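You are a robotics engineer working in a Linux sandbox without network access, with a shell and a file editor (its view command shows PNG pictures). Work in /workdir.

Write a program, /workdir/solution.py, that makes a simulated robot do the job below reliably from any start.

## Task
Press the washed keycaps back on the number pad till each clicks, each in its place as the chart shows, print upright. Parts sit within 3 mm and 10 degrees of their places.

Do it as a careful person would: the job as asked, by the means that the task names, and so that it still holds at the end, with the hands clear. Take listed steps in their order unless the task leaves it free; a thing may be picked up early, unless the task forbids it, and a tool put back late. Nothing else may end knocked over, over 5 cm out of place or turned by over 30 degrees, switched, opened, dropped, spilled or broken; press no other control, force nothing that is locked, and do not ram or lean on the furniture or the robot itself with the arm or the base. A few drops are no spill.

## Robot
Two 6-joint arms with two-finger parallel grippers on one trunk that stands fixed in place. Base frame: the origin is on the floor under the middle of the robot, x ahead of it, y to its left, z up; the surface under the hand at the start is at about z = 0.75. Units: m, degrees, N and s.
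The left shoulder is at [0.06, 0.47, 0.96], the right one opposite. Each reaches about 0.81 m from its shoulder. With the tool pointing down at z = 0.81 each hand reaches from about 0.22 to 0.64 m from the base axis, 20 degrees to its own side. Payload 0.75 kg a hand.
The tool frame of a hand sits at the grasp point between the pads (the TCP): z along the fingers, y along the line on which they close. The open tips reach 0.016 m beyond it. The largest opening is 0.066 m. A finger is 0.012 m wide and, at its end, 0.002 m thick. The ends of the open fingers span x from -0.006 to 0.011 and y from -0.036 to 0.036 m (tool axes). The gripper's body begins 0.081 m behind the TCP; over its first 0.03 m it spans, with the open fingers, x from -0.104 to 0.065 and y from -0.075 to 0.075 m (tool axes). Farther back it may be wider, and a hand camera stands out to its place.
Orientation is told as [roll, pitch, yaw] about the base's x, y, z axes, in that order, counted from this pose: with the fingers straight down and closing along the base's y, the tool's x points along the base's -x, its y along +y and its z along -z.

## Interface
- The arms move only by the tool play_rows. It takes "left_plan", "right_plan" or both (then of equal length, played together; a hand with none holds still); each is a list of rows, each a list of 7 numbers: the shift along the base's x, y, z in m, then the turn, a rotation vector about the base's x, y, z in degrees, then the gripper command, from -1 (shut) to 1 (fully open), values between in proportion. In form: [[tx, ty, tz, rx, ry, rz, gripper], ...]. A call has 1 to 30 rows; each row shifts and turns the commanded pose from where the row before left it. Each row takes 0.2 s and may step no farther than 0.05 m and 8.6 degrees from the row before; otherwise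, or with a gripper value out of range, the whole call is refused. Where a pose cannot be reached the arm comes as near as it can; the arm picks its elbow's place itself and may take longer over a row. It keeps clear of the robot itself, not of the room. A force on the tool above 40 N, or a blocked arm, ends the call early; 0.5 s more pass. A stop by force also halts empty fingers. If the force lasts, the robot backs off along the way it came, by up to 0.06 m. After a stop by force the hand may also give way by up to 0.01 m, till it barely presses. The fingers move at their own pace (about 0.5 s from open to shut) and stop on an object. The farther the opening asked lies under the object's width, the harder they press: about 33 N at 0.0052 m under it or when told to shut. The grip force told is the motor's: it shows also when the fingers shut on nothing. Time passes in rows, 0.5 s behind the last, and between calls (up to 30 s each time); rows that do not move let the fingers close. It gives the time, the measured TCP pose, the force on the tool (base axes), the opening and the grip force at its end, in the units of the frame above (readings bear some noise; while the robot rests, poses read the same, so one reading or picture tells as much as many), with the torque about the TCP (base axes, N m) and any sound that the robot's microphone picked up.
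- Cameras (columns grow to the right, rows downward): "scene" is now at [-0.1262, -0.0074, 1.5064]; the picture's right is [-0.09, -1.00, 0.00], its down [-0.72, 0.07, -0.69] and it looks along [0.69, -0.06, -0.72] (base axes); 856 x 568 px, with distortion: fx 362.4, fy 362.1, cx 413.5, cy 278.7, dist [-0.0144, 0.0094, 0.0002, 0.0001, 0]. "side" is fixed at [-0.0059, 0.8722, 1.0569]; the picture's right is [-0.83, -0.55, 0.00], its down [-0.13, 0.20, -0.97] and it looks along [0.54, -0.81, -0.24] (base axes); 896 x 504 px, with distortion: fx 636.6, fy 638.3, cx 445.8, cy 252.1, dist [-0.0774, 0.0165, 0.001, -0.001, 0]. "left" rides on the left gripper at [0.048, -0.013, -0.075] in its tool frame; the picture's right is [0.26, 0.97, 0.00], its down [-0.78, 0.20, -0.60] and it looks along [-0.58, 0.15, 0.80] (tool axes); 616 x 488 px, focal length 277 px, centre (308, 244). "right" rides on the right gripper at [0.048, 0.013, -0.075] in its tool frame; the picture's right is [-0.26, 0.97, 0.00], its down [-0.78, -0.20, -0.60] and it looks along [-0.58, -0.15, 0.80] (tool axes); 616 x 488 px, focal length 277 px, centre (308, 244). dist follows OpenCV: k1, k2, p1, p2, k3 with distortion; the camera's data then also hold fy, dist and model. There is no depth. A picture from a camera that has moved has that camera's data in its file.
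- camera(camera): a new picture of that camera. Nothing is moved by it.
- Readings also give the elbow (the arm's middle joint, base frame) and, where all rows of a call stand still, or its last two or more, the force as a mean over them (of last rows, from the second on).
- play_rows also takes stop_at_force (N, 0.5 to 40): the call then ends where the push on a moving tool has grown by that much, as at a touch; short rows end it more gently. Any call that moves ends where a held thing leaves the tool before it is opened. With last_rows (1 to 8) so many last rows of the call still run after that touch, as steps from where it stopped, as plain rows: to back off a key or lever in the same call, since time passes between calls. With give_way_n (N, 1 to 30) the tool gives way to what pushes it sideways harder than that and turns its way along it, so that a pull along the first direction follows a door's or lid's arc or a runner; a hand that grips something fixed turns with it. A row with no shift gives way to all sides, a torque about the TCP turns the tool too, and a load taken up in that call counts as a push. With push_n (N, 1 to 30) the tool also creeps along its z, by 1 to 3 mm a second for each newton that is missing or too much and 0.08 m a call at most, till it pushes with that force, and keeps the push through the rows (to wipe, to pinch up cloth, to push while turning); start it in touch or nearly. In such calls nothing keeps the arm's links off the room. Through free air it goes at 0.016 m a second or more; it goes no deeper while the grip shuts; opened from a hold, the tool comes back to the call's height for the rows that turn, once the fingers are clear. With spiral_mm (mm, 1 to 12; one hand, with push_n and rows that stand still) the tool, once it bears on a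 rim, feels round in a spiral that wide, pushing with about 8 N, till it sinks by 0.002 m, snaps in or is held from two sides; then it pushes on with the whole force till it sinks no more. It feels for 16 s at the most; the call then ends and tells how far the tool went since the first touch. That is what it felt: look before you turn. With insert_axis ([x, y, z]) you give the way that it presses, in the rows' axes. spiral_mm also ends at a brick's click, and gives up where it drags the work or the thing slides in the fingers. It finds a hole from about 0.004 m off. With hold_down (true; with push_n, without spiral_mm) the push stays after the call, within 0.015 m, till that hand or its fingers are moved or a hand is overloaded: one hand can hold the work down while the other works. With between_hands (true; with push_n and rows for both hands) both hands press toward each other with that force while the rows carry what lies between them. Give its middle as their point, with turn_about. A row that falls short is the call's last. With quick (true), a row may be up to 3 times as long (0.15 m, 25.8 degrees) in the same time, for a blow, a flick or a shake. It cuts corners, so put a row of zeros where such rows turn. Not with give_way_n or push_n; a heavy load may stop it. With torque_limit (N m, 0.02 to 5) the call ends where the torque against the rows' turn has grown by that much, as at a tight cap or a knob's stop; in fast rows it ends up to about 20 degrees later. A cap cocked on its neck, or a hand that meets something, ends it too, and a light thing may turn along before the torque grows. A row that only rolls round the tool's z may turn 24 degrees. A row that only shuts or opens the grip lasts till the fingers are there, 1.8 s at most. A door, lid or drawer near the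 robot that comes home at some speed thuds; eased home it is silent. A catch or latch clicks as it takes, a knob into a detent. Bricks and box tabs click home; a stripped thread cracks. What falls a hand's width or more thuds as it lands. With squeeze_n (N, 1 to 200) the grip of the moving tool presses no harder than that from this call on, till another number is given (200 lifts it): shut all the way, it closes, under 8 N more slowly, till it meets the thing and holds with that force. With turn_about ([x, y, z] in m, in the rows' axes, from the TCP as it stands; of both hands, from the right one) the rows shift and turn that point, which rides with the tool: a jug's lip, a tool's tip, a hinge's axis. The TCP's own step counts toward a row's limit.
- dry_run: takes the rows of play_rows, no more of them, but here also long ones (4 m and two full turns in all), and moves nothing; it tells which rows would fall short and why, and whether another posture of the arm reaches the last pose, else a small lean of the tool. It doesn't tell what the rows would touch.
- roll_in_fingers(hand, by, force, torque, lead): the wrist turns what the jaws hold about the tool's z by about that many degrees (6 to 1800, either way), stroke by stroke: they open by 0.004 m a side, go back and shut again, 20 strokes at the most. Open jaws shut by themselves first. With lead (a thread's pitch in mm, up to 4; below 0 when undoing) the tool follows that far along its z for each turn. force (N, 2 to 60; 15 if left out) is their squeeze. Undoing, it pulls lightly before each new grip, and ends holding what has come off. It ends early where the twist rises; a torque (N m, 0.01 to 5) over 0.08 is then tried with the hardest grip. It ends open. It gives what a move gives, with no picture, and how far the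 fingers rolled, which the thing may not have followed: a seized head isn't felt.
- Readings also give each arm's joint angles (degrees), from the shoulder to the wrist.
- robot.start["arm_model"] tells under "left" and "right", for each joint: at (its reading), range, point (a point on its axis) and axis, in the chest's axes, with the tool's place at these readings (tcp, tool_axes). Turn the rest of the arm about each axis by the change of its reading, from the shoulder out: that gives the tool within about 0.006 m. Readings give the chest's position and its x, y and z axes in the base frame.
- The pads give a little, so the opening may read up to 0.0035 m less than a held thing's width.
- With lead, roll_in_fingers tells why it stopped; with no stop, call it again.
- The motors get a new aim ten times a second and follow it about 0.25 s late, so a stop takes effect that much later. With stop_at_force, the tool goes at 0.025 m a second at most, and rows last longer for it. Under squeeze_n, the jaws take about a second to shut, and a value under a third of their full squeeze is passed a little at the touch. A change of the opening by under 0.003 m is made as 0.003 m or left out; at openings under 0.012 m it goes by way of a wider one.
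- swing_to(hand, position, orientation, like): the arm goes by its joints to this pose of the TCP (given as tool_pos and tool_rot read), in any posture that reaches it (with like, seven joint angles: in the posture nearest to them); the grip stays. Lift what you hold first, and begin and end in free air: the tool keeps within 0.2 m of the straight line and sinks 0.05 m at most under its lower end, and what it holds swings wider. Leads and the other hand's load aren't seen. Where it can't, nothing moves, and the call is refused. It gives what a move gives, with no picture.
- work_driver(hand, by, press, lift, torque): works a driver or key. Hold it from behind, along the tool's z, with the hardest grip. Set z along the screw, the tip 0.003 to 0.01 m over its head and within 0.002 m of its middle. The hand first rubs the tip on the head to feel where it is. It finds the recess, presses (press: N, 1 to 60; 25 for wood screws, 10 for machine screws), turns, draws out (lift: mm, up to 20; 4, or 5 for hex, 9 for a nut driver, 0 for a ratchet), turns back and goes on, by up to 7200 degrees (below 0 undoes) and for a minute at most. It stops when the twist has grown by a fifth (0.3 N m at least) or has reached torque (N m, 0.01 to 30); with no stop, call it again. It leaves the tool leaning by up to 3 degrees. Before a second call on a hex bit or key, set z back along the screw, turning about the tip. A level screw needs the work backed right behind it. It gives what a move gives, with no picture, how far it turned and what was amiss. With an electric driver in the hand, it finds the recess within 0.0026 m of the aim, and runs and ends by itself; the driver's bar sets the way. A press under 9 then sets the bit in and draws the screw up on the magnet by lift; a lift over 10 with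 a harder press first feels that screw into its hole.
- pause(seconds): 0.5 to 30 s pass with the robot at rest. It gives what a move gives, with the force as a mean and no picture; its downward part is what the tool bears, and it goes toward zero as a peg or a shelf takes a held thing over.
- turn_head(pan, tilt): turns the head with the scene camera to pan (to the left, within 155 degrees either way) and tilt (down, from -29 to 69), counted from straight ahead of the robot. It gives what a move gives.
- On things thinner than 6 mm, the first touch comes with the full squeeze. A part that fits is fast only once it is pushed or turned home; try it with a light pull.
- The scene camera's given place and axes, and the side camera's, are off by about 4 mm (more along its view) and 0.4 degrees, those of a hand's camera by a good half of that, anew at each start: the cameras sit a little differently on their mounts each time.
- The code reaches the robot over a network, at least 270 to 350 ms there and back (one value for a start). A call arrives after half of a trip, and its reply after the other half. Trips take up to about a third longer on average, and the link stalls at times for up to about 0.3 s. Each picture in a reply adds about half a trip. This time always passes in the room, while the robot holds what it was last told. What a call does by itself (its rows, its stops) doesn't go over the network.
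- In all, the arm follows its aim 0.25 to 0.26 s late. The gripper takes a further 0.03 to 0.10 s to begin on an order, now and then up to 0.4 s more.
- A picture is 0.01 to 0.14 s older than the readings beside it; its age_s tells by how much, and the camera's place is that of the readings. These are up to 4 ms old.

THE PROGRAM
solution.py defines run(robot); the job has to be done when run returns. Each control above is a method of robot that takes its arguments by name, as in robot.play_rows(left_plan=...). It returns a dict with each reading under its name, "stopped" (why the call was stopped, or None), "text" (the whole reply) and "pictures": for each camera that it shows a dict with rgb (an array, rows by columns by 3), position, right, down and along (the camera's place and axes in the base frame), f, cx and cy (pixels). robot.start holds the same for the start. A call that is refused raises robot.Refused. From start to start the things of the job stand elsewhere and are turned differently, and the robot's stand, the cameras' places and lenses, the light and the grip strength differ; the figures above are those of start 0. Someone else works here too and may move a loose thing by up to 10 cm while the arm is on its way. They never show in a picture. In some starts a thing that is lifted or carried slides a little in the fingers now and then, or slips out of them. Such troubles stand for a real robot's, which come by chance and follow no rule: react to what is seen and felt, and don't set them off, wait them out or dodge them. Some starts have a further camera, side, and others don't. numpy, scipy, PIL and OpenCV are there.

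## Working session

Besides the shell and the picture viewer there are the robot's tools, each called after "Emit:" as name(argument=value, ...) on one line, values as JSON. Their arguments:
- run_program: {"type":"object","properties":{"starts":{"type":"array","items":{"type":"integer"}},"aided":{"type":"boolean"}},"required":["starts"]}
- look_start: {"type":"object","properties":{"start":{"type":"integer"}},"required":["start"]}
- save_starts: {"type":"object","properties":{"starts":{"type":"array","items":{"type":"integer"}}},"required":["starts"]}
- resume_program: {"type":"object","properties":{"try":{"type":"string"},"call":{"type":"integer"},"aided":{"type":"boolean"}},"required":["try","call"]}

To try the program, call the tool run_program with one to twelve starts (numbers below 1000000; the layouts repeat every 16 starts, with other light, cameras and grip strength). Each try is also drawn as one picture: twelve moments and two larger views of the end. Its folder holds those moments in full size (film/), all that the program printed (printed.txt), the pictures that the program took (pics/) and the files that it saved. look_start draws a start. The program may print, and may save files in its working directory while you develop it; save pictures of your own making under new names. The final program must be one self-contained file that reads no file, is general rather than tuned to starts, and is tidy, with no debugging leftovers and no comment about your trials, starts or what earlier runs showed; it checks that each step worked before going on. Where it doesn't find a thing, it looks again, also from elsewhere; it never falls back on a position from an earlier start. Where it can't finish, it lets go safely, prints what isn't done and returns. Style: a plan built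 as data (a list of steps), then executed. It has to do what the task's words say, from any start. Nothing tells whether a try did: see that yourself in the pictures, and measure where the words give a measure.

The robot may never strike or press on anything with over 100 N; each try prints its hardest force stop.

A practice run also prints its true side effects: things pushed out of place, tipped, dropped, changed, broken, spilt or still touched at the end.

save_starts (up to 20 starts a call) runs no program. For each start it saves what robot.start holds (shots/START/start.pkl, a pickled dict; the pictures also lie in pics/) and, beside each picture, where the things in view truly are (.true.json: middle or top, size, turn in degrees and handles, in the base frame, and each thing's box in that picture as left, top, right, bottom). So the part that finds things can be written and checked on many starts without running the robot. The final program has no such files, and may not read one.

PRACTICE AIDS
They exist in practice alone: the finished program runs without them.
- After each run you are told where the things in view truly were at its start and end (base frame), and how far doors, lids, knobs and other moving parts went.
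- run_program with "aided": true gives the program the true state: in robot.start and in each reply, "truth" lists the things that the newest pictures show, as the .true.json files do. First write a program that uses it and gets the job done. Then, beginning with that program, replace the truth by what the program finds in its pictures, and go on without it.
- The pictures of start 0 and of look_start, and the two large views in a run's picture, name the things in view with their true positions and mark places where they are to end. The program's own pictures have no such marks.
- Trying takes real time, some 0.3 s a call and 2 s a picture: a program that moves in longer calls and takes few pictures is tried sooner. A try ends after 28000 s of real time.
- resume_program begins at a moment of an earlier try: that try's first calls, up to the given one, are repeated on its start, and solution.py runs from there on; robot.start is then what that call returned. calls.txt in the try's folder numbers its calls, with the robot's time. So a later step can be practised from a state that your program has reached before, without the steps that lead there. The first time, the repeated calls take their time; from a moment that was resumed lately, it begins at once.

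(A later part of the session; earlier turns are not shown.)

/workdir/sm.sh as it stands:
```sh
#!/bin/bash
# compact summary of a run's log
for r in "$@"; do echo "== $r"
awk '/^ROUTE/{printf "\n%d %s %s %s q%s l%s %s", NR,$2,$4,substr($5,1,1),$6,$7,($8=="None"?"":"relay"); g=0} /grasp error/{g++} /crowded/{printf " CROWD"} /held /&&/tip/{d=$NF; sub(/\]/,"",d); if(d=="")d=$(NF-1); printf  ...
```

Emit:
run_program(starts=[10,0,2,6,7,9], aided=true)

```text
start 10: the program ran to its end; ended at 1777 s after 925 calls; force stops 0; side effects: none; picture: runs/040_start10/film.png
truly, at the start (base frame, m): number pad middle [0.506, 0.138, 0.758], turned 140.0 degrees; lock keycap middle [0.515, 0.403, 0.76], turned -102.0 degrees; slash keycap middle [0.462, -0.084, 0.76], turned -98.0 degrees; star keycap middle [0.573, 0.532, 0.76], turned -101.0 degrees; minus keycap middle [0.52, -0.089, 0.76], turned -26.0 degrees; seven keycap middle [0.452, -0.145, 0.76], turned -106.0 degrees; eight keycap middle [0.561, -0.221, 0.76], turned -86.0 degrees; nine keycap middle [0.454, 0.464, 0.76], turned 168.0 degrees; plus keycap middle [0.572, 0.461, 0.76], turned -104.0 degrees; four keycap middle [0.508, -0.151, 0.76], turned -96.0 degrees; five keycap middle [0.518, 0.534, 0.76], turned -96.0 degrees; six keycap middle [0.503, -0.214, 0.76], turned -5.0 degrees; one keycap middle [0.565, -0.158, 0.76], turned -74.0 degrees; two keycap middle [0.458, 0.531, 0.76], turned -68.0 degrees; three keycap middle [0.517, 0.467, 0.76], turned -177.0 degrees; enter keycap middle [0.573, 0.401, 0.76], turned -75.0 degrees
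truly, at the end (base frame, m): number pad middle [0.506, 0.139, 0.758], turned 141.0 degrees; lock keycap middle [0.507, 0.094, 0.778], turned 141.0 degrees; slash keycap middle [0.492, 0.106, 0.778], turned 142.0 degrees; star keycap middle [0.477, 0.118, 0.778], turned 142.0 degrees; minus keycap middle [0.462, 0.13, 0.778], turned 142.0 degrees; seven keycap middle [0.519, 0.109, 0.778], turned 142.0 degrees; eight keycap middle [0.504, 0.121, 0.778], turned 141.0 degrees; nine keycap middle [0.489, 0.133, 0.778], turned 142.0 degrees; plus keycap middle [0.48, 0.152, 0.778], turned 139.0 degrees; four keycap middle [0.531, 0.124, 0.778], turned 141.0 degrees; five keycap middle [0.516, 0.136, 0.778], turned 141.0 degrees; six keycap middle [0.501, 0.148, 0.778], turned 141.0 degrees; one keycap middle [0.543, 0.139, 0.778], turned 143.0 degrees; two keycap middle [0.528, 0.151, 0.778], turned 142.0 degrees; three keycap middle [0.513, 0.163, 0.778], turned 141.0 degrees; enter keycap middle [0.504, 0.182, 0.778], turned 142.0 degrees
Trouble: the minus cap is not where it was.
Trouble: the one cap did not find its stem.
All caps are on the pad.

start 0: the program ran to its end; ended at 5488 s after 2600 calls; force stops 3, the hardest at 47 N; side effects: none; picture: runs/040_start0/film.png
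truly, at the start (base frame, m): number pad middle [0.454, 0.139, 0.758], turned -14.0 degrees; lock keycap middle [0.465, 0.353, 0.76], turned -102.0 degrees; slash keycap middle [0.386, -0.116, 0.76], turned -88.0 degrees; star keycap middle [0.523, 0.482, 0.76], turned -101.0 degrees; minus keycap middle [0.445, -0.112, 0.76], turned -17.0 degrees; seven keycap middle [0.386, -0.179, 0.76], turned -97.0 degrees; eight keycap middle [0.506, -0.235, 0.76], turned -77.0 degrees; nine keycap middle [0.404, 0.414, 0.76], turned 168.0 degrees; plus keycap middle [0.522, 0.411, 0.76], turned -104.0 degrees; four keycap middle [0.443, -0.175, 0.76], turned -86.0 degrees; five keycap middle [0.468, 0.484, 0.76], turned -96.0 degrees; six keycap middle [0.448, -0.238, 0.76], turned 4.0 degrees; one keycap middle [0.5, -0.172, 0.76], turned -65.0 degrees; two keycap middle [0.408, 0.481, 0.76], turned -68.0 degrees; three keycap middle [0.467, 0.417, 0.76], turned -177.0 degrees; enter keycap middle [0.523, 0.351, 0.76], turned -75.0 degrees
truly, at the end (base frame, m): number pad middle [0.431, 0.161, 0.758], turned -4.0 degrees; lock keycap middle [0.405, 0.197, 0.778], turned -4.0 degrees; slash keycap middle [0.424, 0.195, 0.778], turned -3.0 degrees; star keycap middle [0.443, 0.194, 0.778], turned -4.0 degrees; minus keycap middle [0.462, 0.193, 0.778], turned -4.0 degrees; seven keycap middle [0.403, 0.178, 0.778], turned -4.0 degrees; eight keycap middle [0.422, 0.176, 0.778], turned -4.0 degrees; nine keycap middle [0.441, 0.175, 0.778], turned -5.0 degrees; plus keycap middle [0.46, 0.164, 0.778], turned -2.0 degrees; four keycap middle [0.402, 0.158, 0.778], turned -4.0 degrees; five keycap middle [0.421, 0.157, 0.778], turned -4.0 degrees; six keycap middle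 [0.44, 0.156, 0.778], turned -3.0 degrees; one keycap middle [0.401, 0.139, 0.778], turned -3.0 degrees; two keycap middle [0.42, 0.138, 0.778], turned -4.0 degrees; three keycap middle [0.439, 0.137, 0.778], turned -4.0 degrees; enter keycap middle [0.457, 0.126, 0.778], turned -5.0 degrees
e dot cap.
Trouble: the fingers do not get to the dot cap.
Trouble: the slash cap does not sit in the fingers as it should.
Trouble: the minus cap does not sit in the fingers as it should.
Trouble: the nine cap does not sit in the fingers as it should.
Trouble: the left arm was stopped in row 4 (left hand): the held thing left the tool; the commanded pose is now the measured one.
Trouble: the fingers do not get to the nine cap.
Trouble: the fingers do not get to the nine cap.
Trouble: the fingers do not get to the nine cap.
Trouble: the fingers do not get to the nine cap.
Trouble: the fingers do not get to the nine cap.
Trouble: the fingers do not get to the nine cap.
Trouble: the seven cap did not find its stem.
Trouble: the left arm was stopped in row 3 (left hand): the force on the tool passed its limit at 47 N (the readings are from after the stop); the commanded pose is now the measured one.
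Trouble: the left arm was stopped in row 5 (left hand): the force on the tool passed its limit at 42 N (the readings are from after the stop); the commanded pose is now the measured one.
Trouble: the enter cap does not sit in the fingers as it should.
Trouble: the zero cap does not sit in the fingers as it should.
Trouble: the left arm was stopped in row 3 (left hand): the held thing left the tool; the commanded pose is now the measured one.
Trouble: the fingers missed the zero cap.
Trouble: the fingers do not get to the zero cap.
Trouble: the one cap does not sit in the fingers as it should.
Trouble: the eight cap does not sit in the fingers as it should.
Trouble: the six cap is not where it was.
Trouble: the six cap does not sit in the fingers as it should.
Trouble: the left arm was stopped in row 3 (left hand): the held thing left the tool; the commanded pose is now the measured one.
Trouble: the left arm was stopped in row 3 (left hand): the held thing left the tool; the commanded pose is now the measured one.
Trouble: the left arm was stopped in row 3 (left hand): the held thing left the tool; the commanded pose is now the measured one.
Trouble: the left arm was stopped in row 3 (left hand): the held thing left the tool; the commanded pose is now the measured one.
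Trouble: the left arm was stopped in row 5 (left hand): the force on the tool passed its limit at 40 N (the readings are from after the stop); the commanded pose is now the measured one.
Trouble: the fingers missed the dot cap.
Trouble: the dot cap does not lie on its stem.
All caps are on the pad.

start 2: the program ran to its end; ended at 2868 s after 1431 calls; force stops 0; side effects: none; picture: runs/040_start2/film.png
truly, at the start (base frame, m): number pad middle [0.444, 0.182, 0.758], turned -161.0 degrees; lock keycap middle [0.465, 0.353, 0.76], turned -102.0 degrees; slash keycap middle [0.414, -0.122, 0.76], turned -90.0 degrees; star keycap middle [0.523, 0.482, 0.76], turned -101.0 degrees; minus keycap middle [0.473, -0.119, 0.76], turned -18.0 degrees; seven keycap middle [0.413, -0.185, 0.76], turned -98.0 degrees; eight keycap middle [0.531, -0.244, 0.76], turned -78.0 degrees; nine keycap middle [0.404, 0.414, 0.76], turned 168.0 degrees; plus keycap middle [0.522, 0.411, 0.76], turned -104.0 degrees; four keycap middle [0.47, -0.182, 0.76], turned -88.0 degrees; five keycap middle [0.468, 0.484, 0.76], turned -96.0 degrees; six keycap middle [0.473, -0.245, 0.76], turned 3.0 degrees; one keycap middle [0.527, -0.181, 0.76], turned -66.0 degrees; two keycap middle [0.408, 0.481, 0.76], turned -68.0 degrees; three keycap middle [0.467, 0.417, 0.76], turned -177.0 degrees; enter keycap middle [0.523, 0.351, 0.76], turned -75.0 degrees
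truly, at the end (base frame, m): number pad middle [0.451, 0.177, 0.758], turned -161.0 degrees; lock keycap middle [0.489, 0.153, 0.778], turned -162.0 degrees; slash keycap middle [0.471, 0.147, 0.778], turned -161.0 degrees; star keycap middle [0.453, 0.141, 0.778], turned -161.0 degrees; minus keycap middle [0.435, 0.135, 0.778], turned -162.0 degrees; seven keycap middle [0.483, 0.171, 0.778], turned -161.0 degrees; eight keycap middle [0.465, 0.165, 0.778], turned -161.0 degrees; nine keycap middle [0.447, 0.159, 0.778], turned -161.0 degrees; plus keycap middle [0.426, 0.162, 0.778], turned -161.0 degrees; four keycap middle [0.477, 0.189, 0.778], turned -161.0 degrees; five keycap middle [0.459, 0.183, 0.778], turned -164.0 degrees; six keycap middle [0.441, 0.177, 0.778], turned -161.0 degrees; one keycap middle [0.471, 0.208, 0.778], turned -163.0 degrees; two keycap middle [0.453, 0.201, 0.778], turned -160.0 degrees; three keycap middle [0.435, 0.195, 0.778], turned -162.0 degrees; enter keycap middle [0.414, 0.198, 0.778], turned -161.0 degrees
Trouble: the dot cap does not sit in the fingers as it should.
Trouble: the five cap does not sit in the fingers as it should.
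Trouble: the enter cap does not sit in the fingers as it should.
Trouble: no way was found to bring the enter cap to its place.
Trouble: no way was found to bring the enter cap to its place.
Trouble: the one cap does not sit in the fingers as it should.
Trouble: the left arm was stopped in row 3 (left hand): the held thing left the tool; the commanded pose is now the measured one.
Trouble: the left arm was stopped in row 3 (left hand): the held thing left the tool; the commanded pose is now the measured one.
Trouble: the left arm was stopped in row 3 (left hand): the held thing left the tool; the commanded pose is now the measured one.
Trouble: the eight cap does not sit in the fingers as it should.
Trouble: the eight cap is not where it was.
Trouble: the eight cap is not where it was.
Trouble: the two cap does not sit in the fingers as it should.
Trouble: the six cap is not where it was.
All caps are on the pad.

start 6: the program ran to its end; ended at 4909 s after 2449 calls; force stops 0; side effects: none; picture: runs/040_start6/film.png
truly, at the start (base frame, m): number pad middle [0.485, 0.102, 0.758], turned 57.0 degrees; lock keycap middle [0.5, 0.391, 0.76], turned -105.0 degrees; slash keycap middle [0.44, -0.125, 0.76], turned -89.0 degrees; star keycap middle [0.565, 0.517, 0.76], turned -104.0 degrees; minus keycap middle [0.499, -0.122, 0.76], turned -17.0 degrees; seven keycap middle [0.44, -0.188, 0.76], turned -97.0 degrees; eight keycap middle [0.559, -0.245, 0.76], turned -77.0 degrees; nine keycap middle [0.442, 0.456, 0.76], turned 165.0 degrees; plus keycap middle [0.56, 0.446, 0.76], turned -107.0 degrees; four keycap middle [0.496, -0.184, 0.76], turned -87.0 degrees; five keycap middle [0.509, 0.522, 0.76], turned -99.0 degrees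; six keycap middle [0.501, -0.247, 0.76], turned 4.0 degrees; one keycap middle [0.553, -0.182, 0.76], turned -65.0 degrees; two keycap middle [0.449, 0.522, 0.76], turned -71.0 degrees; three keycap middle [0.505, 0.455, 0.76], turned -180.0 degrees; enter keycap middle [0.558, 0.386, 0.76], turned -78.0 degrees
truly, at the end (base frame, m): number pad middle [0.487, 0.101, 0.758], turned 57.0 degrees; lock keycap middle [0.443, 0.096, 0.778], turned 58.0 degrees; slash keycap middle [0.454, 0.112, 0.778], turned 57.0 degrees; star keycap middle [0.464, 0.128, 0.778], turned 55.0 degrees; minus keycap middle [0.474, 0.144, 0.778], turned 57.0 degrees; seven keycap middle [0.459, 0.086, 0.778], turned 57.0 degrees; eight keycap middle [0.47, 0.102, 0.778], turned 58.0 degrees; nine keycap middle [0.48, 0.118, 0.778], turned 57.0 degrees; plus keycap middle [0.498, 0.128, 0.778], turned 57.0 degrees; four keycap middle [0.475, 0.075, 0.778], turned 57.0 degrees; five keycap middle [0.486, 0.091, 0.778], turned 55.0 degrees; six keycap middle [0.496, 0.107, 0.778], turned 57.0 degrees; one keycap middle [0.491, 0.065, 0.778], turned 58.0 degrees; two keycap middle [0.501, 0.081, 0.778], turned 57.0 degrees; three keycap middle [0.512, 0.097, 0.778], turned 59.0 degrees; enter keycap middle [0.53, 0.108, 0.778], turned 58.0 degrees
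Trouble: the lock cap does not sit in the fingers as it should.
Trouble: the fingers missed the lock cap.
Trouble: the star cap does not sit in the fingers as it should.
Trouble: the pad is not where it was.
Trouble: the slash cap does not sit in the fingers as it should.
Trouble: the three cap does not sit in the fingers as it should.
Trouble: no way was found to bring the three cap to its place.
Trouble: no way was found to bring the three cap to its place.
Trouble: no way was found to bring the three cap to its place.
Trouble: no way was found to bring the three cap to its place.
Trouble: no way was found to bring the three cap to its place.
Trouble: no way was found to bring the three cap to its place.
Trouble: the fingers closed on something other than the three cap.
Trouble: the seven cap does not sit in the fingers as it should.
Trouble: the fingers closed on something other than the seven cap.
Trouble: the enter cap does not sit in the fingers as it should.
Trouble: the zero cap does not sit in the fingers as it should.
Trouble: the pad is not where it was.
Trouble: the one cap does not sit in the fingers as it should.
Trouble: the plus cap does not sit in the fingers as it should.
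Trouble: the plus cap is not where it was.
Trouble: the plus cap is not where it was.
Trouble: the plus cap is not where it was.
Trouble: the fingers do not get to the plus cap.
Trouble: the fingers do not get to the plus cap.
All caps are on the pad.

start 7: the program ran to its end; ended at 6610 s after 2936 calls; force stops 0; side effects: none; picture: runs/040_start7/film.png
truly, at the start (base frame, m): number pad middle [0.544, 0.131, 0.758], turned 171.0 degrees; lock keycap middle [0.551, 0.345, 0.76], turned -96.0 degrees; slash keycap middle [0.501, -0.132, 0.76], turned -85.0 degrees; star keycap middle [0.596, 0.478, 0.76], turned -95.0 degrees; minus keycap middle [0.56, -0.125, 0.76], turned -14.0 degrees; seven keycap middle [0.505, -0.194, 0.76], turned -94.0 degrees; eight keycap middle [0.628, -0.245, 0.76], turned -74.0 degrees; nine keycap middle [0.483, 0.399, 0.76], turned 174.0 degrees; plus keycap middle [0.602, 0.408, 0.76], turned -98.0 degrees; four keycap middle [0.561, -0.188, 0.76], turned -83.0 degrees; five keycap middle [0.54, 0.475, 0.76], turned -90.0 degrees; six keycap middle [0.57, -0.25, 0.76], turned 7.0 degrees; one keycap middle [0.618, -0.182, 0.76], turned -62.0 degrees; two keycap middle [0.481, 0.466, 0.76], turned -62.0 degrees; three keycap middle [0.546, 0.408, 0.76], turned -171.0 degrees; enter keycap middle [0.609, 0.348, 0.76], turned -69.0 degrees
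truly, at the end (base frame, m): number pad middle [0.541, 0.135, 0.758], turned 168.0 degrees; lock keycap middle [0.562, 0.096, 0.778], turned 170.0 degrees; slash keycap middle [0.545, 0.107, 0.778], turned 167.0 degrees; star keycap middle [0.524, 0.104, 0.778], turned 169.0 degrees; minus keycap middle [0.506, 0.108, 0.778], turned 169.0 degrees; seven keycap middle [0.566, 0.115, 0.778], turned 167.0 degrees; eight keycap middle [0.549, 0.12, 0.783], turned 168.0 degrees; nine keycap middle [0.528, 0.122, 0.778], turned 168.0 degrees; plus keycap middle [0.512, 0.136, 0.778], turned 165.0 degrees; four keycap middle [0.57, 0.133, 0.778], turned 169.0 degrees; five keycap middle [0.551, 0.137, 0.778], turned 169.0 degrees; six keycap middle [0.532, 0.141, 0.778], turned 168.0 degrees; one keycap middle [0.573, 0.152, 0.778], turned 168.0 degrees; two keycap middle [0.555, 0.156, 0.778], turned 167.0 degrees; three keycap middle [0.536, 0.16, 0.778], turned 168.0 degrees; enter keycap middle [0.52, 0.173, 0.778], turned 168.0 degrees
Trouble: the four cap does not sit in the fingers as it should.
Trouble: the star cap does not sit in the fingers as it should.
Trouble: the slash cap does not sit in the fingers as it should.
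Trouble: the fingers missed the slash cap.
Trouble: the fingers missed the slash cap.
Trouble: the fingers do not get to the slash cap.
Trouble: the slash cap is not to be found.
Trouble: the minus cap does not sit in the fingers as it should.
Trouble: the three cap does not sit in the fingers as it should.
Trouble: the nine cap does not sit in the fingers as it should.
Trouble: the seven cap does not sit in the fingers as it should.
Trouble: the seven cap does not sit in the fingers as it should.
Trouble: the zero cap does not sit in the fingers as it should.
Trouble: the plus cap does not sit in the fingers as it should.
Trouble: the eight cap does not sit in the fingers as it should.
Trouble: the eight cap does not lie on its stem.
Trouble: the fingers missed the eight cap.
Trouble: the fingers missed the eight cap.
Trouble: the fingers missed the eight cap.
Trouble: the fingers missed the eight cap.
Trouble: the eight cap is not to be found.
Trouble: the fingers missed the slash cap.
Trouble: the fingers missed the slash cap.
Trouble: the fingers missed the slash cap.
Trouble: the fingers missed the slash cap.
Trouble: the fingers missed the slash cap.
Trouble: the fingers missed the slash cap.
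Trouble: the fingers missed the slash cap.
Trouble: the fingers missed the slash cap.
Not done: these caps are not on the pad: slash, eight

start 9: the program ran to its end; ended at 4632 s after 2220 calls; force stops 1, the hardest at 40 N; side effects: none; picture: runs/040_start9/film.png
truly, at the start (base frame, m): number pad middle [0.425, 0.008, 0.758], turned 31.0 degrees; lock keycap middle [0.465, 0.203, 0.76], turned -102.0 degrees; slash keycap middle [0.4, -0.283, 0.76], turned -83.0 degrees; star keycap middle [0.523, 0.332, 0.76], turned -101.0 degrees; minus keycap middle [0.458, -0.274, 0.76], turned -12.0 degrees; seven keycap middle [0.406, -0.345, 0.76], turned -92.0 degrees; eight keycap middle [0.53, -0.391, 0.76], turned -72.0 degrees; nine keycap middle [0.404, 0.264, 0.76], turned 168.0 degrees; plus keycap middle [0.522, 0.261, 0.76], turned -104.0 degrees; four keycap middle [0.462, -0.336, 0.76], turned -81.0 degrees; five keycap middle [0.468, 0.334, 0.76], turned -96.0 degrees; six keycap middle [0.472, -0.399, 0.76], turned 9.0 degrees; one keycap middle [0.518, -0.329, 0.76], turned -60.0 degrees; two keycap middle [0.408, 0.331, 0.76], turned -68.0 degrees; three keycap middle [0.467, 0.267, 0.76], turned -177.0 degrees; enter keycap middle [0.523, 0.201, 0.76], turned -75.0 degrees
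truly, at the end (base frame, m): number pad middle [0.422, 0.007, 0.758], turned 31.0 degrees; lock keycap middle [0.38, 0.022, 0.778], turned 27.0 degrees; slash keycap middle [0.396, 0.031, 0.778], turned 29.0 degrees; star keycap middle [0.413, 0.041, 0.778], turned 30.0 degrees; minus keycap middle [0.429, 0.051, 0.778], turned 31.0 degrees; seven keycap middle [0.396, 0.01, 0.778], turned 31.0 degrees; eight keycap middle [0.289, 0.052, 0.756], turned 91.0 degrees; nine keycap middle [0.422, 0.025, 0.778], turned 30.0 degrees; plus keycap middle [0.444, 0.026, 0.778], turned 30.0 degrees; four keycap middle [0.399, -0.011, 0.778], turned 33.0 degrees; five keycap middle [0.416, -0.001, 0.778], turned 30.0 degrees; six keycap middle [0.291, 0.305, 0.756], turned 30.0 degrees; one keycap middle [0.409, -0.028, 0.778], turned 33.0 degrees; two keycap middle [0.428, 0.004, 0.784], turned 34.0 degrees; three keycap middle [0.442, -0.008, 0.778], turned 29.0 degrees; enter keycap middle [0.463, -0.007, 0.778], turned 29.0 degrees
 as it should.
Trouble: the seven cap does not sit in the fingers as it should.
Trouble: the enter cap does not sit in the fingers as it should.
Trouble: the fingers do not get to the enter cap.
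Trouble: the fingers do not get to the enter cap.
Trouble: the zero cap does not sit in the fingers as it should.
Trouble: the pad is not where it was.
Trouble: the pad is not where it was.
Trouble: the plus cap does not sit in the fingers as it should.
Trouble: the eight cap does not sit in the fingers as it should.
Trouble: the eight cap does not lie on its stem.
Trouble: the fingers missed the eight cap.
Trouble: the left arm was stopped in row 1 (left hand): the held thing left the tool; the commanded pose is now the measured one.
Trouble: the right arm was stopped in row 4 (right hand): the held thing left the tool; the commanded pose is now the measured one.
Trouble: the fingers missed the eight cap.
Trouble: the right arm was stopped in row 3 (right hand): the held thing left the tool; the commanded pose is now the measured one.
Trouble: the fingers missed the eight cap.
Trouble: the two cap does not sit in the fingers as it should.
Trouble: the fingers missed the two cap.
Trouble: the fingers do not get to the two cap.
Trouble: the right arm was stopped in row 3 (right hand): the held thing left the tool; the commanded pose is now the measured one.
Trouble: the right arm was stopped in row 4 (right hand): the held thing left the tool; the commanded pose is now the measured one.
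Trouble: the right arm was stopped in row 2 (right hand): the held thing left the tool; the commanded pose is now the measured one.
Trouble: the left arm was stopped in row 3 (left hand): the held thing left the tool; the commanded pose is now the measured one.
Trouble: the fingers missed the two cap.
Trouble: the six cap does not sit in the fingers as it should.
Trouble: the fingers do not get to the six cap.
Trouble: the six cap does not sit in the fingers as it should.
Trouble: the six cap does not sit in the fingers as it should.
Trouble: the six cap does not sit in the fingers as it should.
Trouble: the six cap does not sit in the fingers as it should.
Trouble: the six cap did not find its stem.
Trouble: the six cap did not find its stem.
Trouble: the left arm was stopped in row 3 (left hand): the force on the tool passed its limit at 40 N (the readings are from after the stop); the commanded pose is now the measured one.
Not done: these caps are not on the pad: eight, six, two
```

```bash
cd /workdir; ./sm.sh 040_start10 | cut -c1-200; ./sm.sh 040_start2 | grep -n 'enter\|STRAY' | cut -c1-200 | head -50
```

```text
== 040_start10

51 four 9.4 r q0 l5 relay g1 d-8.8 m0.97
62 four 2.4 l q180 l-15 g1 d-8.0 m0.95 o o o c p20*
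95 lock 2.6 l q180 l-15 g1 d-7.9 m0.91 o o o c p20*
133 star 2.5 l q180 l-5 g3 d-9.1 m0.92 o o c p20*
161 dot 15.9 r q0 l30 relay g2 d-6.2 m0.95
174 dot 2.0 l q270 l-5 g2 d-9.3 m0.94 g2 d-7.3 m0.93 o o c p20*
204 five 1.8 l q180 l-10 g1 d-8.1 m0.93 o o o c p20*
241 slash 8.9 r q270 l10 relay g1 d-9.9 m0.95
252 slash 1.7 l q180 l-10 g2 d-8.4 m0.92 o o o c p20*
285 minus 23.9 r q270 l15 relay g1 d-9.4 m0.87
297 minus 15.0 l q180 l0 !301:the minus cap is not where it was
303 STRAY search minus [299.82 -1.61]
307 minus 17.0 l q180 l0 g1 d-11.1 m0.94 o o o c p20*
340 three 2.1 l q270 l0 g1 d-8.1 m0.94 o o o c p20*
371 nine 1.6 l q90 l5 g3 d-6.9 m0.93 o o o c p20*
408 seven 24.7 r q180 l0 relay g1 d-8.5 m0.95
419 seven 18.3 l q90 l5 g1 d-8.4 m0.96 o o o o o RETRY g1 d-9.6 m0.95 o o o c c p20*
520 enter 15.9 l q180 l0 g6 d-8.8 m0.91 o o c c p20*
558 zero 9.0 r q180 l0 relay g6 d-8.3 m0.96
574 zero 2.5 l q180 l-15 g2 d-8.6 m0.95 o o o c c p20*
615 one 25.8 r q270 l15 relay g2 d-7.7 m0.97
627 one 17.2 l q270 l-15 g2 d-8.0 m0.95 o RETRY g2 d-9.1 m0.96 o RETRY g2 d-9.3 m0.96 o o o RETRY g2 d-10.8 m0.96 o o RETRY !750:the one cap did not find its stem
754 one 18.2 l q90 l10 g4 d-8.4 m0.96 o o RETRY g4 d-9.4 m0.97 o o c p20*
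812 plus 7.1 l q90 l-5/-8 g3 d-7.6 m0.92 RETRY g3 d-7.1 m0.93 o o o c c STEM 0.93 0.64 [ 5.25 -0.77 0.52 -0.08 1.56 -2.3 ] f f f f p20 p27 STEM 0.95 0.86 [ 2.94 2.44 -1.7 0.35 -0.06 0.54] f f f p20 p2
875 eight 34.2 r q270 l5 relay g2 d-9.7 m0.96
886 eight 26.7 l q180 l-10 g1 d-7.5 m0.95 CROWD o o STEM 0.97 0.82 [ 0.98 -0.8 0.47 -0.17 0.13 1.44] f f f f p20*
921 two 27.0 l q180 l-10 g2 d-8.2 m0.92 CROWD o o STEM 0.93 0.84 [ 1.33 0.33 -0.04 -0.17 -0.12 1. ] f f f f p20*
958 six 32.9 r q0 l0 relay g1 d-8.1 m0.97
969 six 26.4 l q270 l0 g2 d-8.7 m0.96 CROWD o o STEM 0.97 0.99 [ 0.64 -1.15 1.29 -0.25 -0.05 1.1 ] f f f p20*
9:176 STRAY DROP dot D [] None RETRY g3 d-8.5 m0.00 !183:the dot cap does not sit in the fingers as it should
10:185 STRAY search dot [421.37 224.82] STEM 0.97 1.00 [ 0.39 -0.24 -0.17 0.1 0.11 1.88] STEM 0.95 1.00 [-0.28 0.46 -0.01 -0.12 0.05 2.13] f f f f f f f f f f p20 p27*
12:219 STRAY DROP five A [(array([451., 485., 763.]), -96.0, 97)] [ -88.05 -281.21 -13.33] g2 d-7.7 m0.00 !222:the five cap does not sit in the fingers as it should
13:224 STRAY search five [466.64 487.23]
15:244 STRAY search five [297.7 162.1]
17:258 STRAY search five [474.08 -1.87]
27:540 enter 3.5 l q0 l0 g2 d-8.8 m0.89
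28:549 STRAY DROP enter C [(array([398., 152., 756.]), -156.0, 180)] [ 60.43 22.31 -16.32] g2 d-12.2 m0.00 !553:the enter cap does not sit in the fingers as it should
29:555 STRAY search enter [415.25 203.9 ] STEM -0.01 0.47 [ 5.95 0.32 -0.7 -0.23 -0.02 0.89] STEM 0.27 0.53 [ 2.19 2.63 0.67 0.01 -0.96 0.13] STEM 0.01 0.48 [-13.42 -0.61 -1.84 -2.38 -1.16 11. ]
30:566 STRAY clear enter cost 0.0 [ 57.82 12.82 -13.78] [ 57.79 12.91 -16.78] 0.12717786241444415
31:572 STRAY search enter [319.57 122.9 ]
32:578 enter 12.1 l q0 l0 relay
33:587 STRAY search enter [292.28 35.95]
34:593 enter 12.0 l q180 l0 relay
35:603 STRAY search enter [290.13 118.9 ]
36:609 enter 12.1 l q0 l0 relay
37:618 STRAY search enter [292.22 36.46]
38:624 enter 12.1 l q180 l0 relay
39:634 STRAY search enter [291.15 116.44]
40:640 enter 12.1 l q0 l0 relay
41:649 STRAY search enter [293.24 35.2 ] !654:no way was found to bring the enter cap to its place
42:657 enter 12.0 l q180 l0 relay
43:666 STRAY search enter [290.6 115.65]
44:672 enter 12.1 l q0 l0 relay
45:680 STRAY search enter [292.93 35.15]
46:686 enter 12.0 l q180 l5 relay
47:695 STRAY search enter [259.79 157.47]
48:701 enter 12.3 l q0 l5 relay
49:711 STRAY search enter [321.91 116.45]
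50:717 enter 5.6 l q180 l30 relay
51:725 STRAY search enter [475.33 -6.37]
52:731 enter 7.6 r q180 l30 relay
53:741 STRAY search enter [290.96 80.7 ] !744:no way was found to bring the enter cap to its place
54:747 enter 9.4 l q270 l0 relay g2 d-9.7 m0.93
55:759 enter 2.8 l q0 l5 g1 d-8.0 m0.91 o o o o c p20 p27*
60:876 STRAY DROP one C [(array([462., 202., 780.]), 178.0, 110)] [-18.45 -13.01 9.17] g1 d-12.8 m0.36 !880:the one cap does not sit in the fingers as it should
61:882 STRAY search one [468.34 211.59] STEM 0.02 0.55 [ 0.19 -14.46 -1.13 4.28 -1.16 9.72] STEM 0.13 0.35 [-0.92 14.57 0.47 -0.9 -0.32 -1.93] STEM 0.20 0.44 [ -6.82 -15.02 -0.92 0.06 0.59 1.63]
62:893 STRAY clear one cost 10.1 [-18.14 -18.7 7.31] [-18.06 -18.91 14.35] -89.56575285186841 !902:the left arm was stopped in row 3 (left hand): the held thing left the
63:904 STRAY search one [463.74 205.02] STEM 0.00 0.51 [ 1.78 -2.6 -2.83 2.8 -1.49 6.25] STEM 0.15 0.36 [ 2.23 12.99 -7.06 0.22 -0.47 0.41] STEM 0.23 0.40 [ 1.71 3.09 -2.46 0.46 -2. 6.08]
64:915 STRAY clear one cost 10.6 [-18.14 -18.81 7.35] [-18.04 -19.02 14.97] -59.55581731354582 !923:the left arm was stopped in row 3 (left hand): the held thing left the
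65:925 STRAY search one [465.52 205.09] STEM -0.02 0.56 [ 0.61 -18.01 -1.33 4.1 -1.35 9.56] STEM 0.11 0.39 [ 0.12 16.24 -3.6 1.95 0.72 3.23] STEM 0.23 0.47 [-6.72 -1.11 -0.17 0.39 -0.28 2.79]
66:936 STRAY clear one cost 10.8 [-18.68 -17.93 6.64] [-18.61 -18.09 12.39] -89.54608953171163 !942:the left arm was stopped in row 3 (left hand): the held thing left the
67:944 STRAY search one [462.96 204.13] STEM 0.03 0.46 [ 2.09 -2.26 -4.54 4.07 -1.74 8.46] STEM 0.14 0.42 [-1.62 11.18 -6.25 1.12 0.26 1.58] STEM 0.25 0.32 [ -1.17 -12.33 -4.29 0.33 -1.03 4.11]
68:955 STRAY clear one cost 11.6 [-18.76 -18.13 6.75] [-18.66 -18.36 15.33] -14.503337879281228
69:963 STRAY search one [322.11 243.77]
71:978 STRAY search one [324.22 125.51]
73:992 STRAY search one [470.97 -0.61]
78:1089 STRAY DROP eight C [(array([469., 162., 784.]), -154.0, 122)] [-11.05 26.83 14.33] g2 d-9.7 m0.00 !1093:the eight cap does not sit in the fingers as it should
79:1095 STRAY search eight [464.22 164.18] STEM -0.00 0.60 [-4.17 4.83 0.14 1.29 0.19 4.52] STEM 0.08 0.46 [ 19.76 -6.89 -22.71 -0.31 -0.23 3.57] STEM -0.03 0.63 [ 4.58 2.3 5.65 -0.87 -1.26 6.24]
80:1106 STRAY clear eight cost 8.4 [-9.56 23.06 9.57] [-9.51 22.91 14.92] -59.49360122068615
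```

```bash
cd /workdir && sed -n '572,612p' runs/040_start2/dbg.txt | cut -c1-170; ./sm.sh 040_start6 | grep  'three' | cut -c1-120 | head -12; n=$(grep -n 'ROUTE three' runs/040_start6/dbg.txt | sed -n 5p | cut -d: -f1); sed -n "$((n-6)),$((n+28))p" runs/040_start6/dbg.txt | cut -c1-170
```

```text
STRAY search enter [319.57 122.9 ]
    look 133 left t=1657
    look 134 left t=1662
      reads enter 0.14
      lying enter | 1.24 t175 h-45 z746 | 1.15 t105 h134 z749 | 0.86 t96 h-45 z747
CHECK 561
ROUTE enter cost 12.1 left 0 0 [  -0.     -0.   -120.    290.     40.    762.36] t=1663
    look 135 left t=1667
      follow 0.90 0.98 [-0.57 -0.97] [165.67 -69.3    3.27 322.56 118.3  747.57]
    look 136 left t=1671
      follow 0.89 1.00 [-0.05 -0.93] [-164.74   68.63    0.4   322.1   117.78  747.83]
      grasp error [-0.22  0.09  0.82] [ 0.29 -0.09 -0.8 ]
      down 3 [0.11 1.8  0.09] [-1.1, 2.1, 0.3]
      down 9 [ 1.11 -1.21  3.59] [2.1, -3.1, 3.2]
      down 15 [ 1.43 -1.66  7.61] [-0.3, 1.9, 9.1]
STRAY search enter [292.28  35.95]
    look 137 left t=1707
    look 138 left t=1711
      reads enter 0.26
      lying enter | 1.25 t177 h60 z744 | 1.10 t113 h60 z750 | 0.86 t95 h60 z749
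CHECK 581
ROUTE enter cost 12.0 left 180 0 [  0.     0.   120.   290.   120.   762.36] t=1712
    look 139 left t=1718
      follow 0.84 0.99 [0. 0.] [  88.21 -150.41    4.74  290.33   37.13  745.17]
    look 140 left t=1721
      follow 0.77 1.00 [0.59 0.72] [  90.06 -154.36    0.55  290.69   36.98  745.83]
      grasp error [0.6  0.61 1.49] [ 0.77  0.28 -1.5 ]
      grasp error [ 0.77  0.63 -0.05] [0.93 0.36 0.03]
      down 3 [-0.95  1.4   0.21] [1.3, -1.3, 0.2]
      down 9 [ 0.14 -0.    3.34] [-0.8, 0.3, 3.6]
      down 15 [ 0.43 -0.81  8.69] [-3.3, 5.2, 17.3]
STRAY search enter [290.13 118.9 ]
    look 141 left t=1757
    look 142 left t=1762
      reads enter 0.05
      lying enter | 1.24 t176 h-59 z746 | 1.15 t106 h120 z749 | 0.88 t95 h-59 z747
CHECK 602
ROUTE enter cost 12.1 left 0 0 [  -0.     -0.   -120.    290.     40.    762.36] t=1763
    look 143 left t=1767
      follow 0.86 0.99 [ 0.77 -0.75] [155.39 -89.72   1.96 290.77 120.94 747.37]
    look 144 left t=1771
578 three 2.9 l q270 l-15 g2 d-7.6 m0.88
590 STRAY DROP three D [(array([504., 117., 778.]), 129.0, 121)] [24.74 -1.64 6.09] RETRY g2 d-7.6 m0.00 !597:the three 
599 STRAY search three [515.67 91.64] STEM -0.01 0.27 [-2.64 9.6 -8.48 0.12 -1.73 -0.16] STEM -0.02 0.32 [ 8.66 -5.28 9.
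610 STRAY clear three cost 5.5 [23.21 -3.48 3.85] [23.24 -3.46 4.78] 30.0809955199535
617 STRAY search three [500.9 238.5]
623 three 12.1 l q180 l0 relay
633 STRAY search three [295.27 111.61]
639 three 12.3 l q0 l0 relay
647 STRAY search three [291.06 36.92]
653 three 12.1 l q0 l0 relay
661 STRAY search three [291.96 157.49]
667 three 12.2 l q0 l0 relay
STRAY search three [291.96 157.49]
    look 158 left t=2070
    look 159 left t=2078
      reads dot 0.36
      lying three | 1.13 t178 h-29 z747 | 0.91 t101 h61 z746 | 0.89 t91 h150 z745
CHECK 703
ROUTE three cost 12.2 left 0 0 [  -0.     -0.   -120.    290.     80.    762.36] t=2079
    look 160 left t=2085
      follow 0.89 0.75 [-0.53  0.13] [-90.6  154.5   -2.53 296.98 159.96 744.68]
    look 161 left t=2091
      follow 0.81 0.89 [-3.99 -1.93] [-88.75 154.17  -2.31 292.58 158.6  749.1 ]
      grasp error [ 0.13 -0.08  0.54] [-0.17 -0.01 -0.54]
      down 3 [ 1.01 -1.22  1.68] [0.2, -1.3, 2.3]
      down 9 [ 1.09 -1.91  4.09] [-1.3, 2.1, 3.6]
STRAY search three [292.63  77.04]
    look 162 left t=2143
    look 163 left t=2151
      reads dot 0.35
      lying three | 1.11 t178 h-29 z747 | 0.92 t90 h-29 z748 | 0.91 t99 h61 z745
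CHECK 722
ROUTE three cost 12.1 left 0 0 [  -0.     -0.   -120.    290.    160.    762.36] t=2152
    look 164 left t=2159
      follow 0.89 0.74 [-0.67 -0.42] [-90.96 154.71  -1.86 296.42  78.02 745.64]
    look 165 left t=2164
      follow 0.85 0.96 [-2.61 -1.47] [-89.37 154.46   0.99 293.49  77.24 748.66]
      grasp error [ 0.55 -0.32 -0.56] [-0.64 -0.03  0.55]
      down 3 [ 0.09 -1.02  1.1 ] [-2.2, 2.0, 4.5]
      down 9 [ 1.05 -1.8   5.65] [-5.5, 6.8, 10.0]
STRAY search three [291.75 158.43]
    look 166 left t=2208
    look 167 left t=2213
      reads dot 0.31
      lying three | 1.10 t179 h-29 z747 | 0.89 t91 h151 z745 | 0.89 t104 h-118 z747
TROUBLE no way was found to bring the three cap to its place
    look 168 left t=2216
```

```bash
cd /workdir && ./sm.sh 040_start0 | sed 's/STEM [-0-9. ]*\[[^]]*\]//g; s/\(\.[0-9]\)[0-9]*/\1/g; s/the left arm was stopped in row//' | grep 'dot\|nine\|seven\|six' | cut -c1-170 | head -70
```

```text
169 dot 8.3 r q270 l10 relay g2 d-7.9 m0.9
180 dot 0.8 l q270 l-5 g2 d-8.2 m0.9
189 STRAY DROP dot B [] None g2 d-9.8 m0.0 !193:the dot cap does not sit in the fingers as it should
195 STRAY search dot [450.1 96.2]   
212 dot 31.9 l q180 l30 relay !227:the fingers do not get to the dot cap
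230 dot 33.9 l q180 l30 relay !245:the fingers do not get to the dot cap
248 dot 38.1 l q0 l-5 relay !263:the fingers do not get to the dot cap
266 STRAY clear dot cost 1.7 [ 11.9 -68.8 -15.0] [ 12.0 -68.7 -17.8] 89.2 !278:the fingers do not get to the dot cap
280 STRAY search dot [445.1 68.7]   
296 dot 39.9 l q180 l30 relay !311:the fingers do not get to the dot cap
314 dot 40.0 l q0 l-5 relay !329:the fingers do not get to the dot cap
332 dot 46.0 l q0 l-5 relay !347:the fingers do not get to the dot cap
583 nine 1.0 l q90 l5 g1 d-7.7 m0.9
594 STRAY DROP nine D [(array([455., 158., 778.]), 167.0, 138)] [-0.6 17.8 5.1] RETRY g1 d-8.5 m0.0 !601:the nine cap does not sit in the fingers as it should
603 STRAY search nine [465.9 161.1]   
614 STRAY clear nine cost 1.4 [-0.8 19.8 7.9] [-0.8 19.8 6.3] 91.2 !620: 4 (left hand): the held thing left the
622 STRAY search nine [451.4 159.3]      
699 STRAY clear nine cost 4.3 [-0.6 18.0 7.0] [-0.6 18.0 6.3] 91.1 !711:the fingers do not get to the nine cap
713 STRAY search nine [455.3 159.4]      
788 STRAY clear nine cost 6.1 [-0.8 18.7 6.5] [-0.9 18.7 9.2] -74.0
803 STRAY search nine [313.3 161.7]      
873 STRAY clear nine cost 5.6 [-0.1 17.7 7.7] [-0.0 17.7 6.3] 89.1 !885:the fingers do not get to the nine cap
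887 STRAY search nine [456.7 159.9]      
954 STRAY clear nine cost 7.2 [-0.6 18.3 7.1] [-0.7 18.3 8.9] -76.4 !966:the fingers do not get to the nine cap
968 STRAY search nine [454.1 161.7]      
1036 STRAY clear nine cost 6.1 [-2.8 17.9 9.2 ] [-2.8 17.9 6.2] 85.9 !1048:the fingers do not get to the nine cap
1050 STRAY search nine [450.5 163.2]      
1126 STRAY clear nine cost 7.0 [-3.0 17.4 9.0] [-3.0 17.4 7.5] 99.7 !1138:the fingers do not get to the nine cap
1140 STRAY search nine [446.8 164.6]      
1215 STRAY clear nine cost 8.1 [-2.0 19.1 7.1] [-2.0 19.1 6.2] 96.8 !1227:the fingers do not get to the nine cap
1230 seven 7.4 r q180 l0 relay g1 d-9.4 m0.9
1240 seven 0.9 l q90 l0 g10 d-12.5 m0.9 o RETRY g10 d-13.6 m0.9 o RETRY g10 d-17.4 m0.9 o RETRY g10 d-19.6 m0.9 o o o o o o o RETRY !1382:the seven cap did not find its s
1407 seven 2.3 l q270 l0 g7 d-9.3 m0.9 o o c p20*
2521 six 27.9 l q270 l-15 !2526:the six cap is not where it was
2529 six 16.8 l q0 l25 relay
2556 STRAY search six [321.8 247.1]
2564 six 5.6 l q180 l30 relay
2585 STRAY search six [440.8 -0.2]   
2636 six 32.1 r q90 l0 relay g2 d-8.8 m0.9
2662 six 25.6 l q0 l0 g1 d-8.1 m0.9
2683 STRAY DROP six D [(array([437., 165., 781.]), -86.0, 84)] [6.5 6.0 8.5] CROWD RETRY g1 d-8.7 m0.0 !2694:the six cap does not sit in the fingers as it should
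2697 STRAY search six [439.4 160.0]   
2711 STRAY clear six cost 8.1 [6.9 9.1 8.3] [ 6.7 9.1 13.4] -175.3 !2738: 3 (left hand): the held thing left the
2743 STRAY search six [436.4 170.9]   
2757 STRAY clear six cost 8.5 [6.7 9.7 8.1] [ 6.6 9.7 13.6] 169.7 !2778: 3 (left hand): the held thing left the
2783 STRAY search six [438.8 168.4]   
2797 STRAY clear six cost 8.9 [6.7 9.5 8.0] [ 6.6 9.5 11.9] -175.3 !2815: 3 (left hand): the held thing left the
2820 STRAY search six [439.2 169.9]   
2834 STRAY clear six cost 10.1 [6.6 9.4 8.0] [ 6.4 9.4 13.1] 169.6 !2843: 3 (left hand): the held thing left the
2848 STRAY search six [438.9 167.8 ]   
2862 STRAY clear six cost 10.2 [6.7 9.5 8.0] [ 6.5 9.5 15.2] 79.7 !2883: 5 (left hand): the force on the tool p
2902 STRAY search six [314.4 242.7 ]
2910 six 5.7 l q180 l30 relay
2934 STRAY search six [290.7 -41.7]
2940 six 27.5 l q90 l-10 g2 d-8.2 m0.9 CROWD o o o  f f f p20*
3018 STRAY clear dot cost 1.5 [ 25.2 -89.2 -15.4] [ 25.3 -89.2 -18.4 ] 139.5 !3028:the fingers missed the dot cap
3033 STRAY search dot [446.2 67.6 ]   
3055 dot 25.1 l q180 l30 relay
3084 STRAY search dot [291.0 -43.4]
3090 dot 29.0 l q270 l-10 g2 d-9.0 m0.9 CROWD o o o  !3148:the dot cap does not lie on its stem
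3152 STRAY search dot [438.3 116.8]   f f f f f f f p20*
3190 nine 30.1 l q270 l-20 g6 d-7.0 m0.9 CROWD o o  f f f f p20*
```

```bash
cd /workdir && sed -n '195,228p;700,712p;1240,1262p' runs/040_start0/dbg.txt | cut -c1-150 | grep -v STEM
```

```text
STRAY search dot [450.19  96.22]
    look 50 left t=575
    look 51 left t=580
    look 52 left t=590
      pad 17 of 17 score 0.96 edge 1.00/115 [ 0.18  0.1  -0.01  0.07  0.   -1.08]
      pad 17 of 17 score 0.96 edge 1.00/113 [ 0.22  0.09  0.09  0.38 -0.34 -0.13]
      pad 17 of 17 score 0.97 edge 1.00/124 [-0.5   0.07 -0.09  0.07  0.77  0.3 ]
      stray 0.47 [  9.4  -70.3  -13.44]
    look 53 left t=595
    look 54 left t=601
      reads eight 0.23
      reads three 0.22
      lying dot | 0.97 t97 h-13 z747
CHECK 187
ROUTE dot cost 31.9 left 180 30 [-103.24    0.    147.45  433.42    0.    760.75] t=603
    look 55 left t=612
      follow 0.81 0.90 [2.4 3.6] [-122.56   12.43  116.55  441.34   76.8   754.56]
    look 56 left t=616
      follow 0.82 0.83 [ 0.01 -1.72] [-125.04   13.92  115.65  441.11   74.95  755.77]
      grasp error [ 4.82 -4.09 14.61] [ 11.66   3.04 -10.41]
      grasp error [ 1.96 -5.41  9.36] [ 7.04  4.92 -6.86]
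      grasp error [ 1.87 -5.37  9.08] [ 6.82  4.9  -6.65]
      grasp error [ 1.88 -5.66  9.05] [ 6.88  5.17 -6.59]
      grasp error [ 1.93 -5.64  8.87] [ 6.84  5.14 -6.41]
      grasp error [ 2.46 -5.74  9.07] [ 7.4   5.12 -6.34]
      grasp error [ 2.48 -5.4   9.06] [ 7.35  4.79 -6.36]
      grasp error [ 2.27 -5.5   8.77] [ 7.05  4.93 -6.19]
      grasp error [ 2.44 -5.42  8.9 ] [ 7.24  4.82 -6.24]
      grasp error [ 2.38 -5.37  8.87] [ 7.17  4.78 -6.24]
TROUBLE the fingers do not get to the dot cap
    look 57 left t=651
    look 187 left t=1968
      grasp error [-1.34  1.03 -6.32] [ 0.65 -1.56  6.32]
      grasp error [-0.94  0.72 -6.15] [ 0.45 -1.09  6.15]
      grasp error [-1.23  0.92 -6.02] [ 0.57 -1.43  6.02]
      grasp error [-0.52  0.58 -6.09] [ 0.42 -0.65  6.09]
      grasp error [-0.67  0.53 -5.93] [ 0.34 -0.79  5.93]
      grasp error [-0.79  0.82 -6.16] [ 0.59 -0.98  6.16]
      grasp error [-0.21  0.69 -6.07] [ 0.61 -0.38  6.07]
      grasp error [-0.92  0.73 -6.09] [ 0.47 -1.07  6.09]
      grasp error [-0.96  1.1  -6.09] [ 0.81 -1.21  6.09]
      grasp error [-0.45  1.1  -6.02] [ 0.95 -0.72  6.02]
TROUBLE the fingers do not get to the nine cap
    look 188 left t=2032
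ROUTE seven cost 0.9 left 90 0 None t=4480
    look 426 left t=4499
      found seven match 0.92 share 0.86 sharp 2.0 [  -1.67    1.15 -149.49  284.67   14.02  761.4 ]
    look 427 left t=4505
      found seven match 0.92 share 0.91 sharp 2.8 [  -1.2     0.81 -149.36  286.39   13.47  761.86]
      grasp error [-2.27  3.29 -3.56] [ 3.94 -0.23  3.62]
      grasp error [-1.36  2.09 -3.63] [ 2.44 -0.06  3.66]
      grasp error [-0.9   1.47 -3.63] [1.67 0.02 3.66]
      grasp error [-0.22  1.51 -3.81] [1.36 0.63 3.82]
      grasp error [-1.81  1.92 -3.75] [ 2.52 -0.53  3.79]
      grasp error [-1.74  2.72 -3.71] [ 3.17 -0.07  3.75]
      grasp error [-2.22  2.93 -3.5 ] [ 3.6  -0.37  3.55]
      grasp error [-1.49  2.49 -3.78] [2.85 0.03 3.82]
      grasp error [-0.54  1.09 -3.79] [1.16 0.14 3.81]
      grasp error [ 0.3   0.12 -3.71] [-0.1   0.37  3.7 ]
    look 428 left t=4558
      held seven match 0.90 share 1.00 [ 0.16 -0.47  0.13  1.17  0.13 -0.11] opening 17.3 tip [ -0.05  -0.38 -12.5 ]
    look 429 left t=4573
      track 0.92 [ 0.49  0.02 -0.04]
      pad 11 of 11 score 0.93 edge 1.00/69 [ 0.35 -0.2   2.12 -2.83  1.19 -0.79]
    look 430 left t=4580
      track 0.91 [ 0.44  0.02 -0.04]
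      pad 9 of 9 score 0.91 edge 1.00/80 [-0.03 -0.11  0.16  0.43  0.42 -0.24]
```

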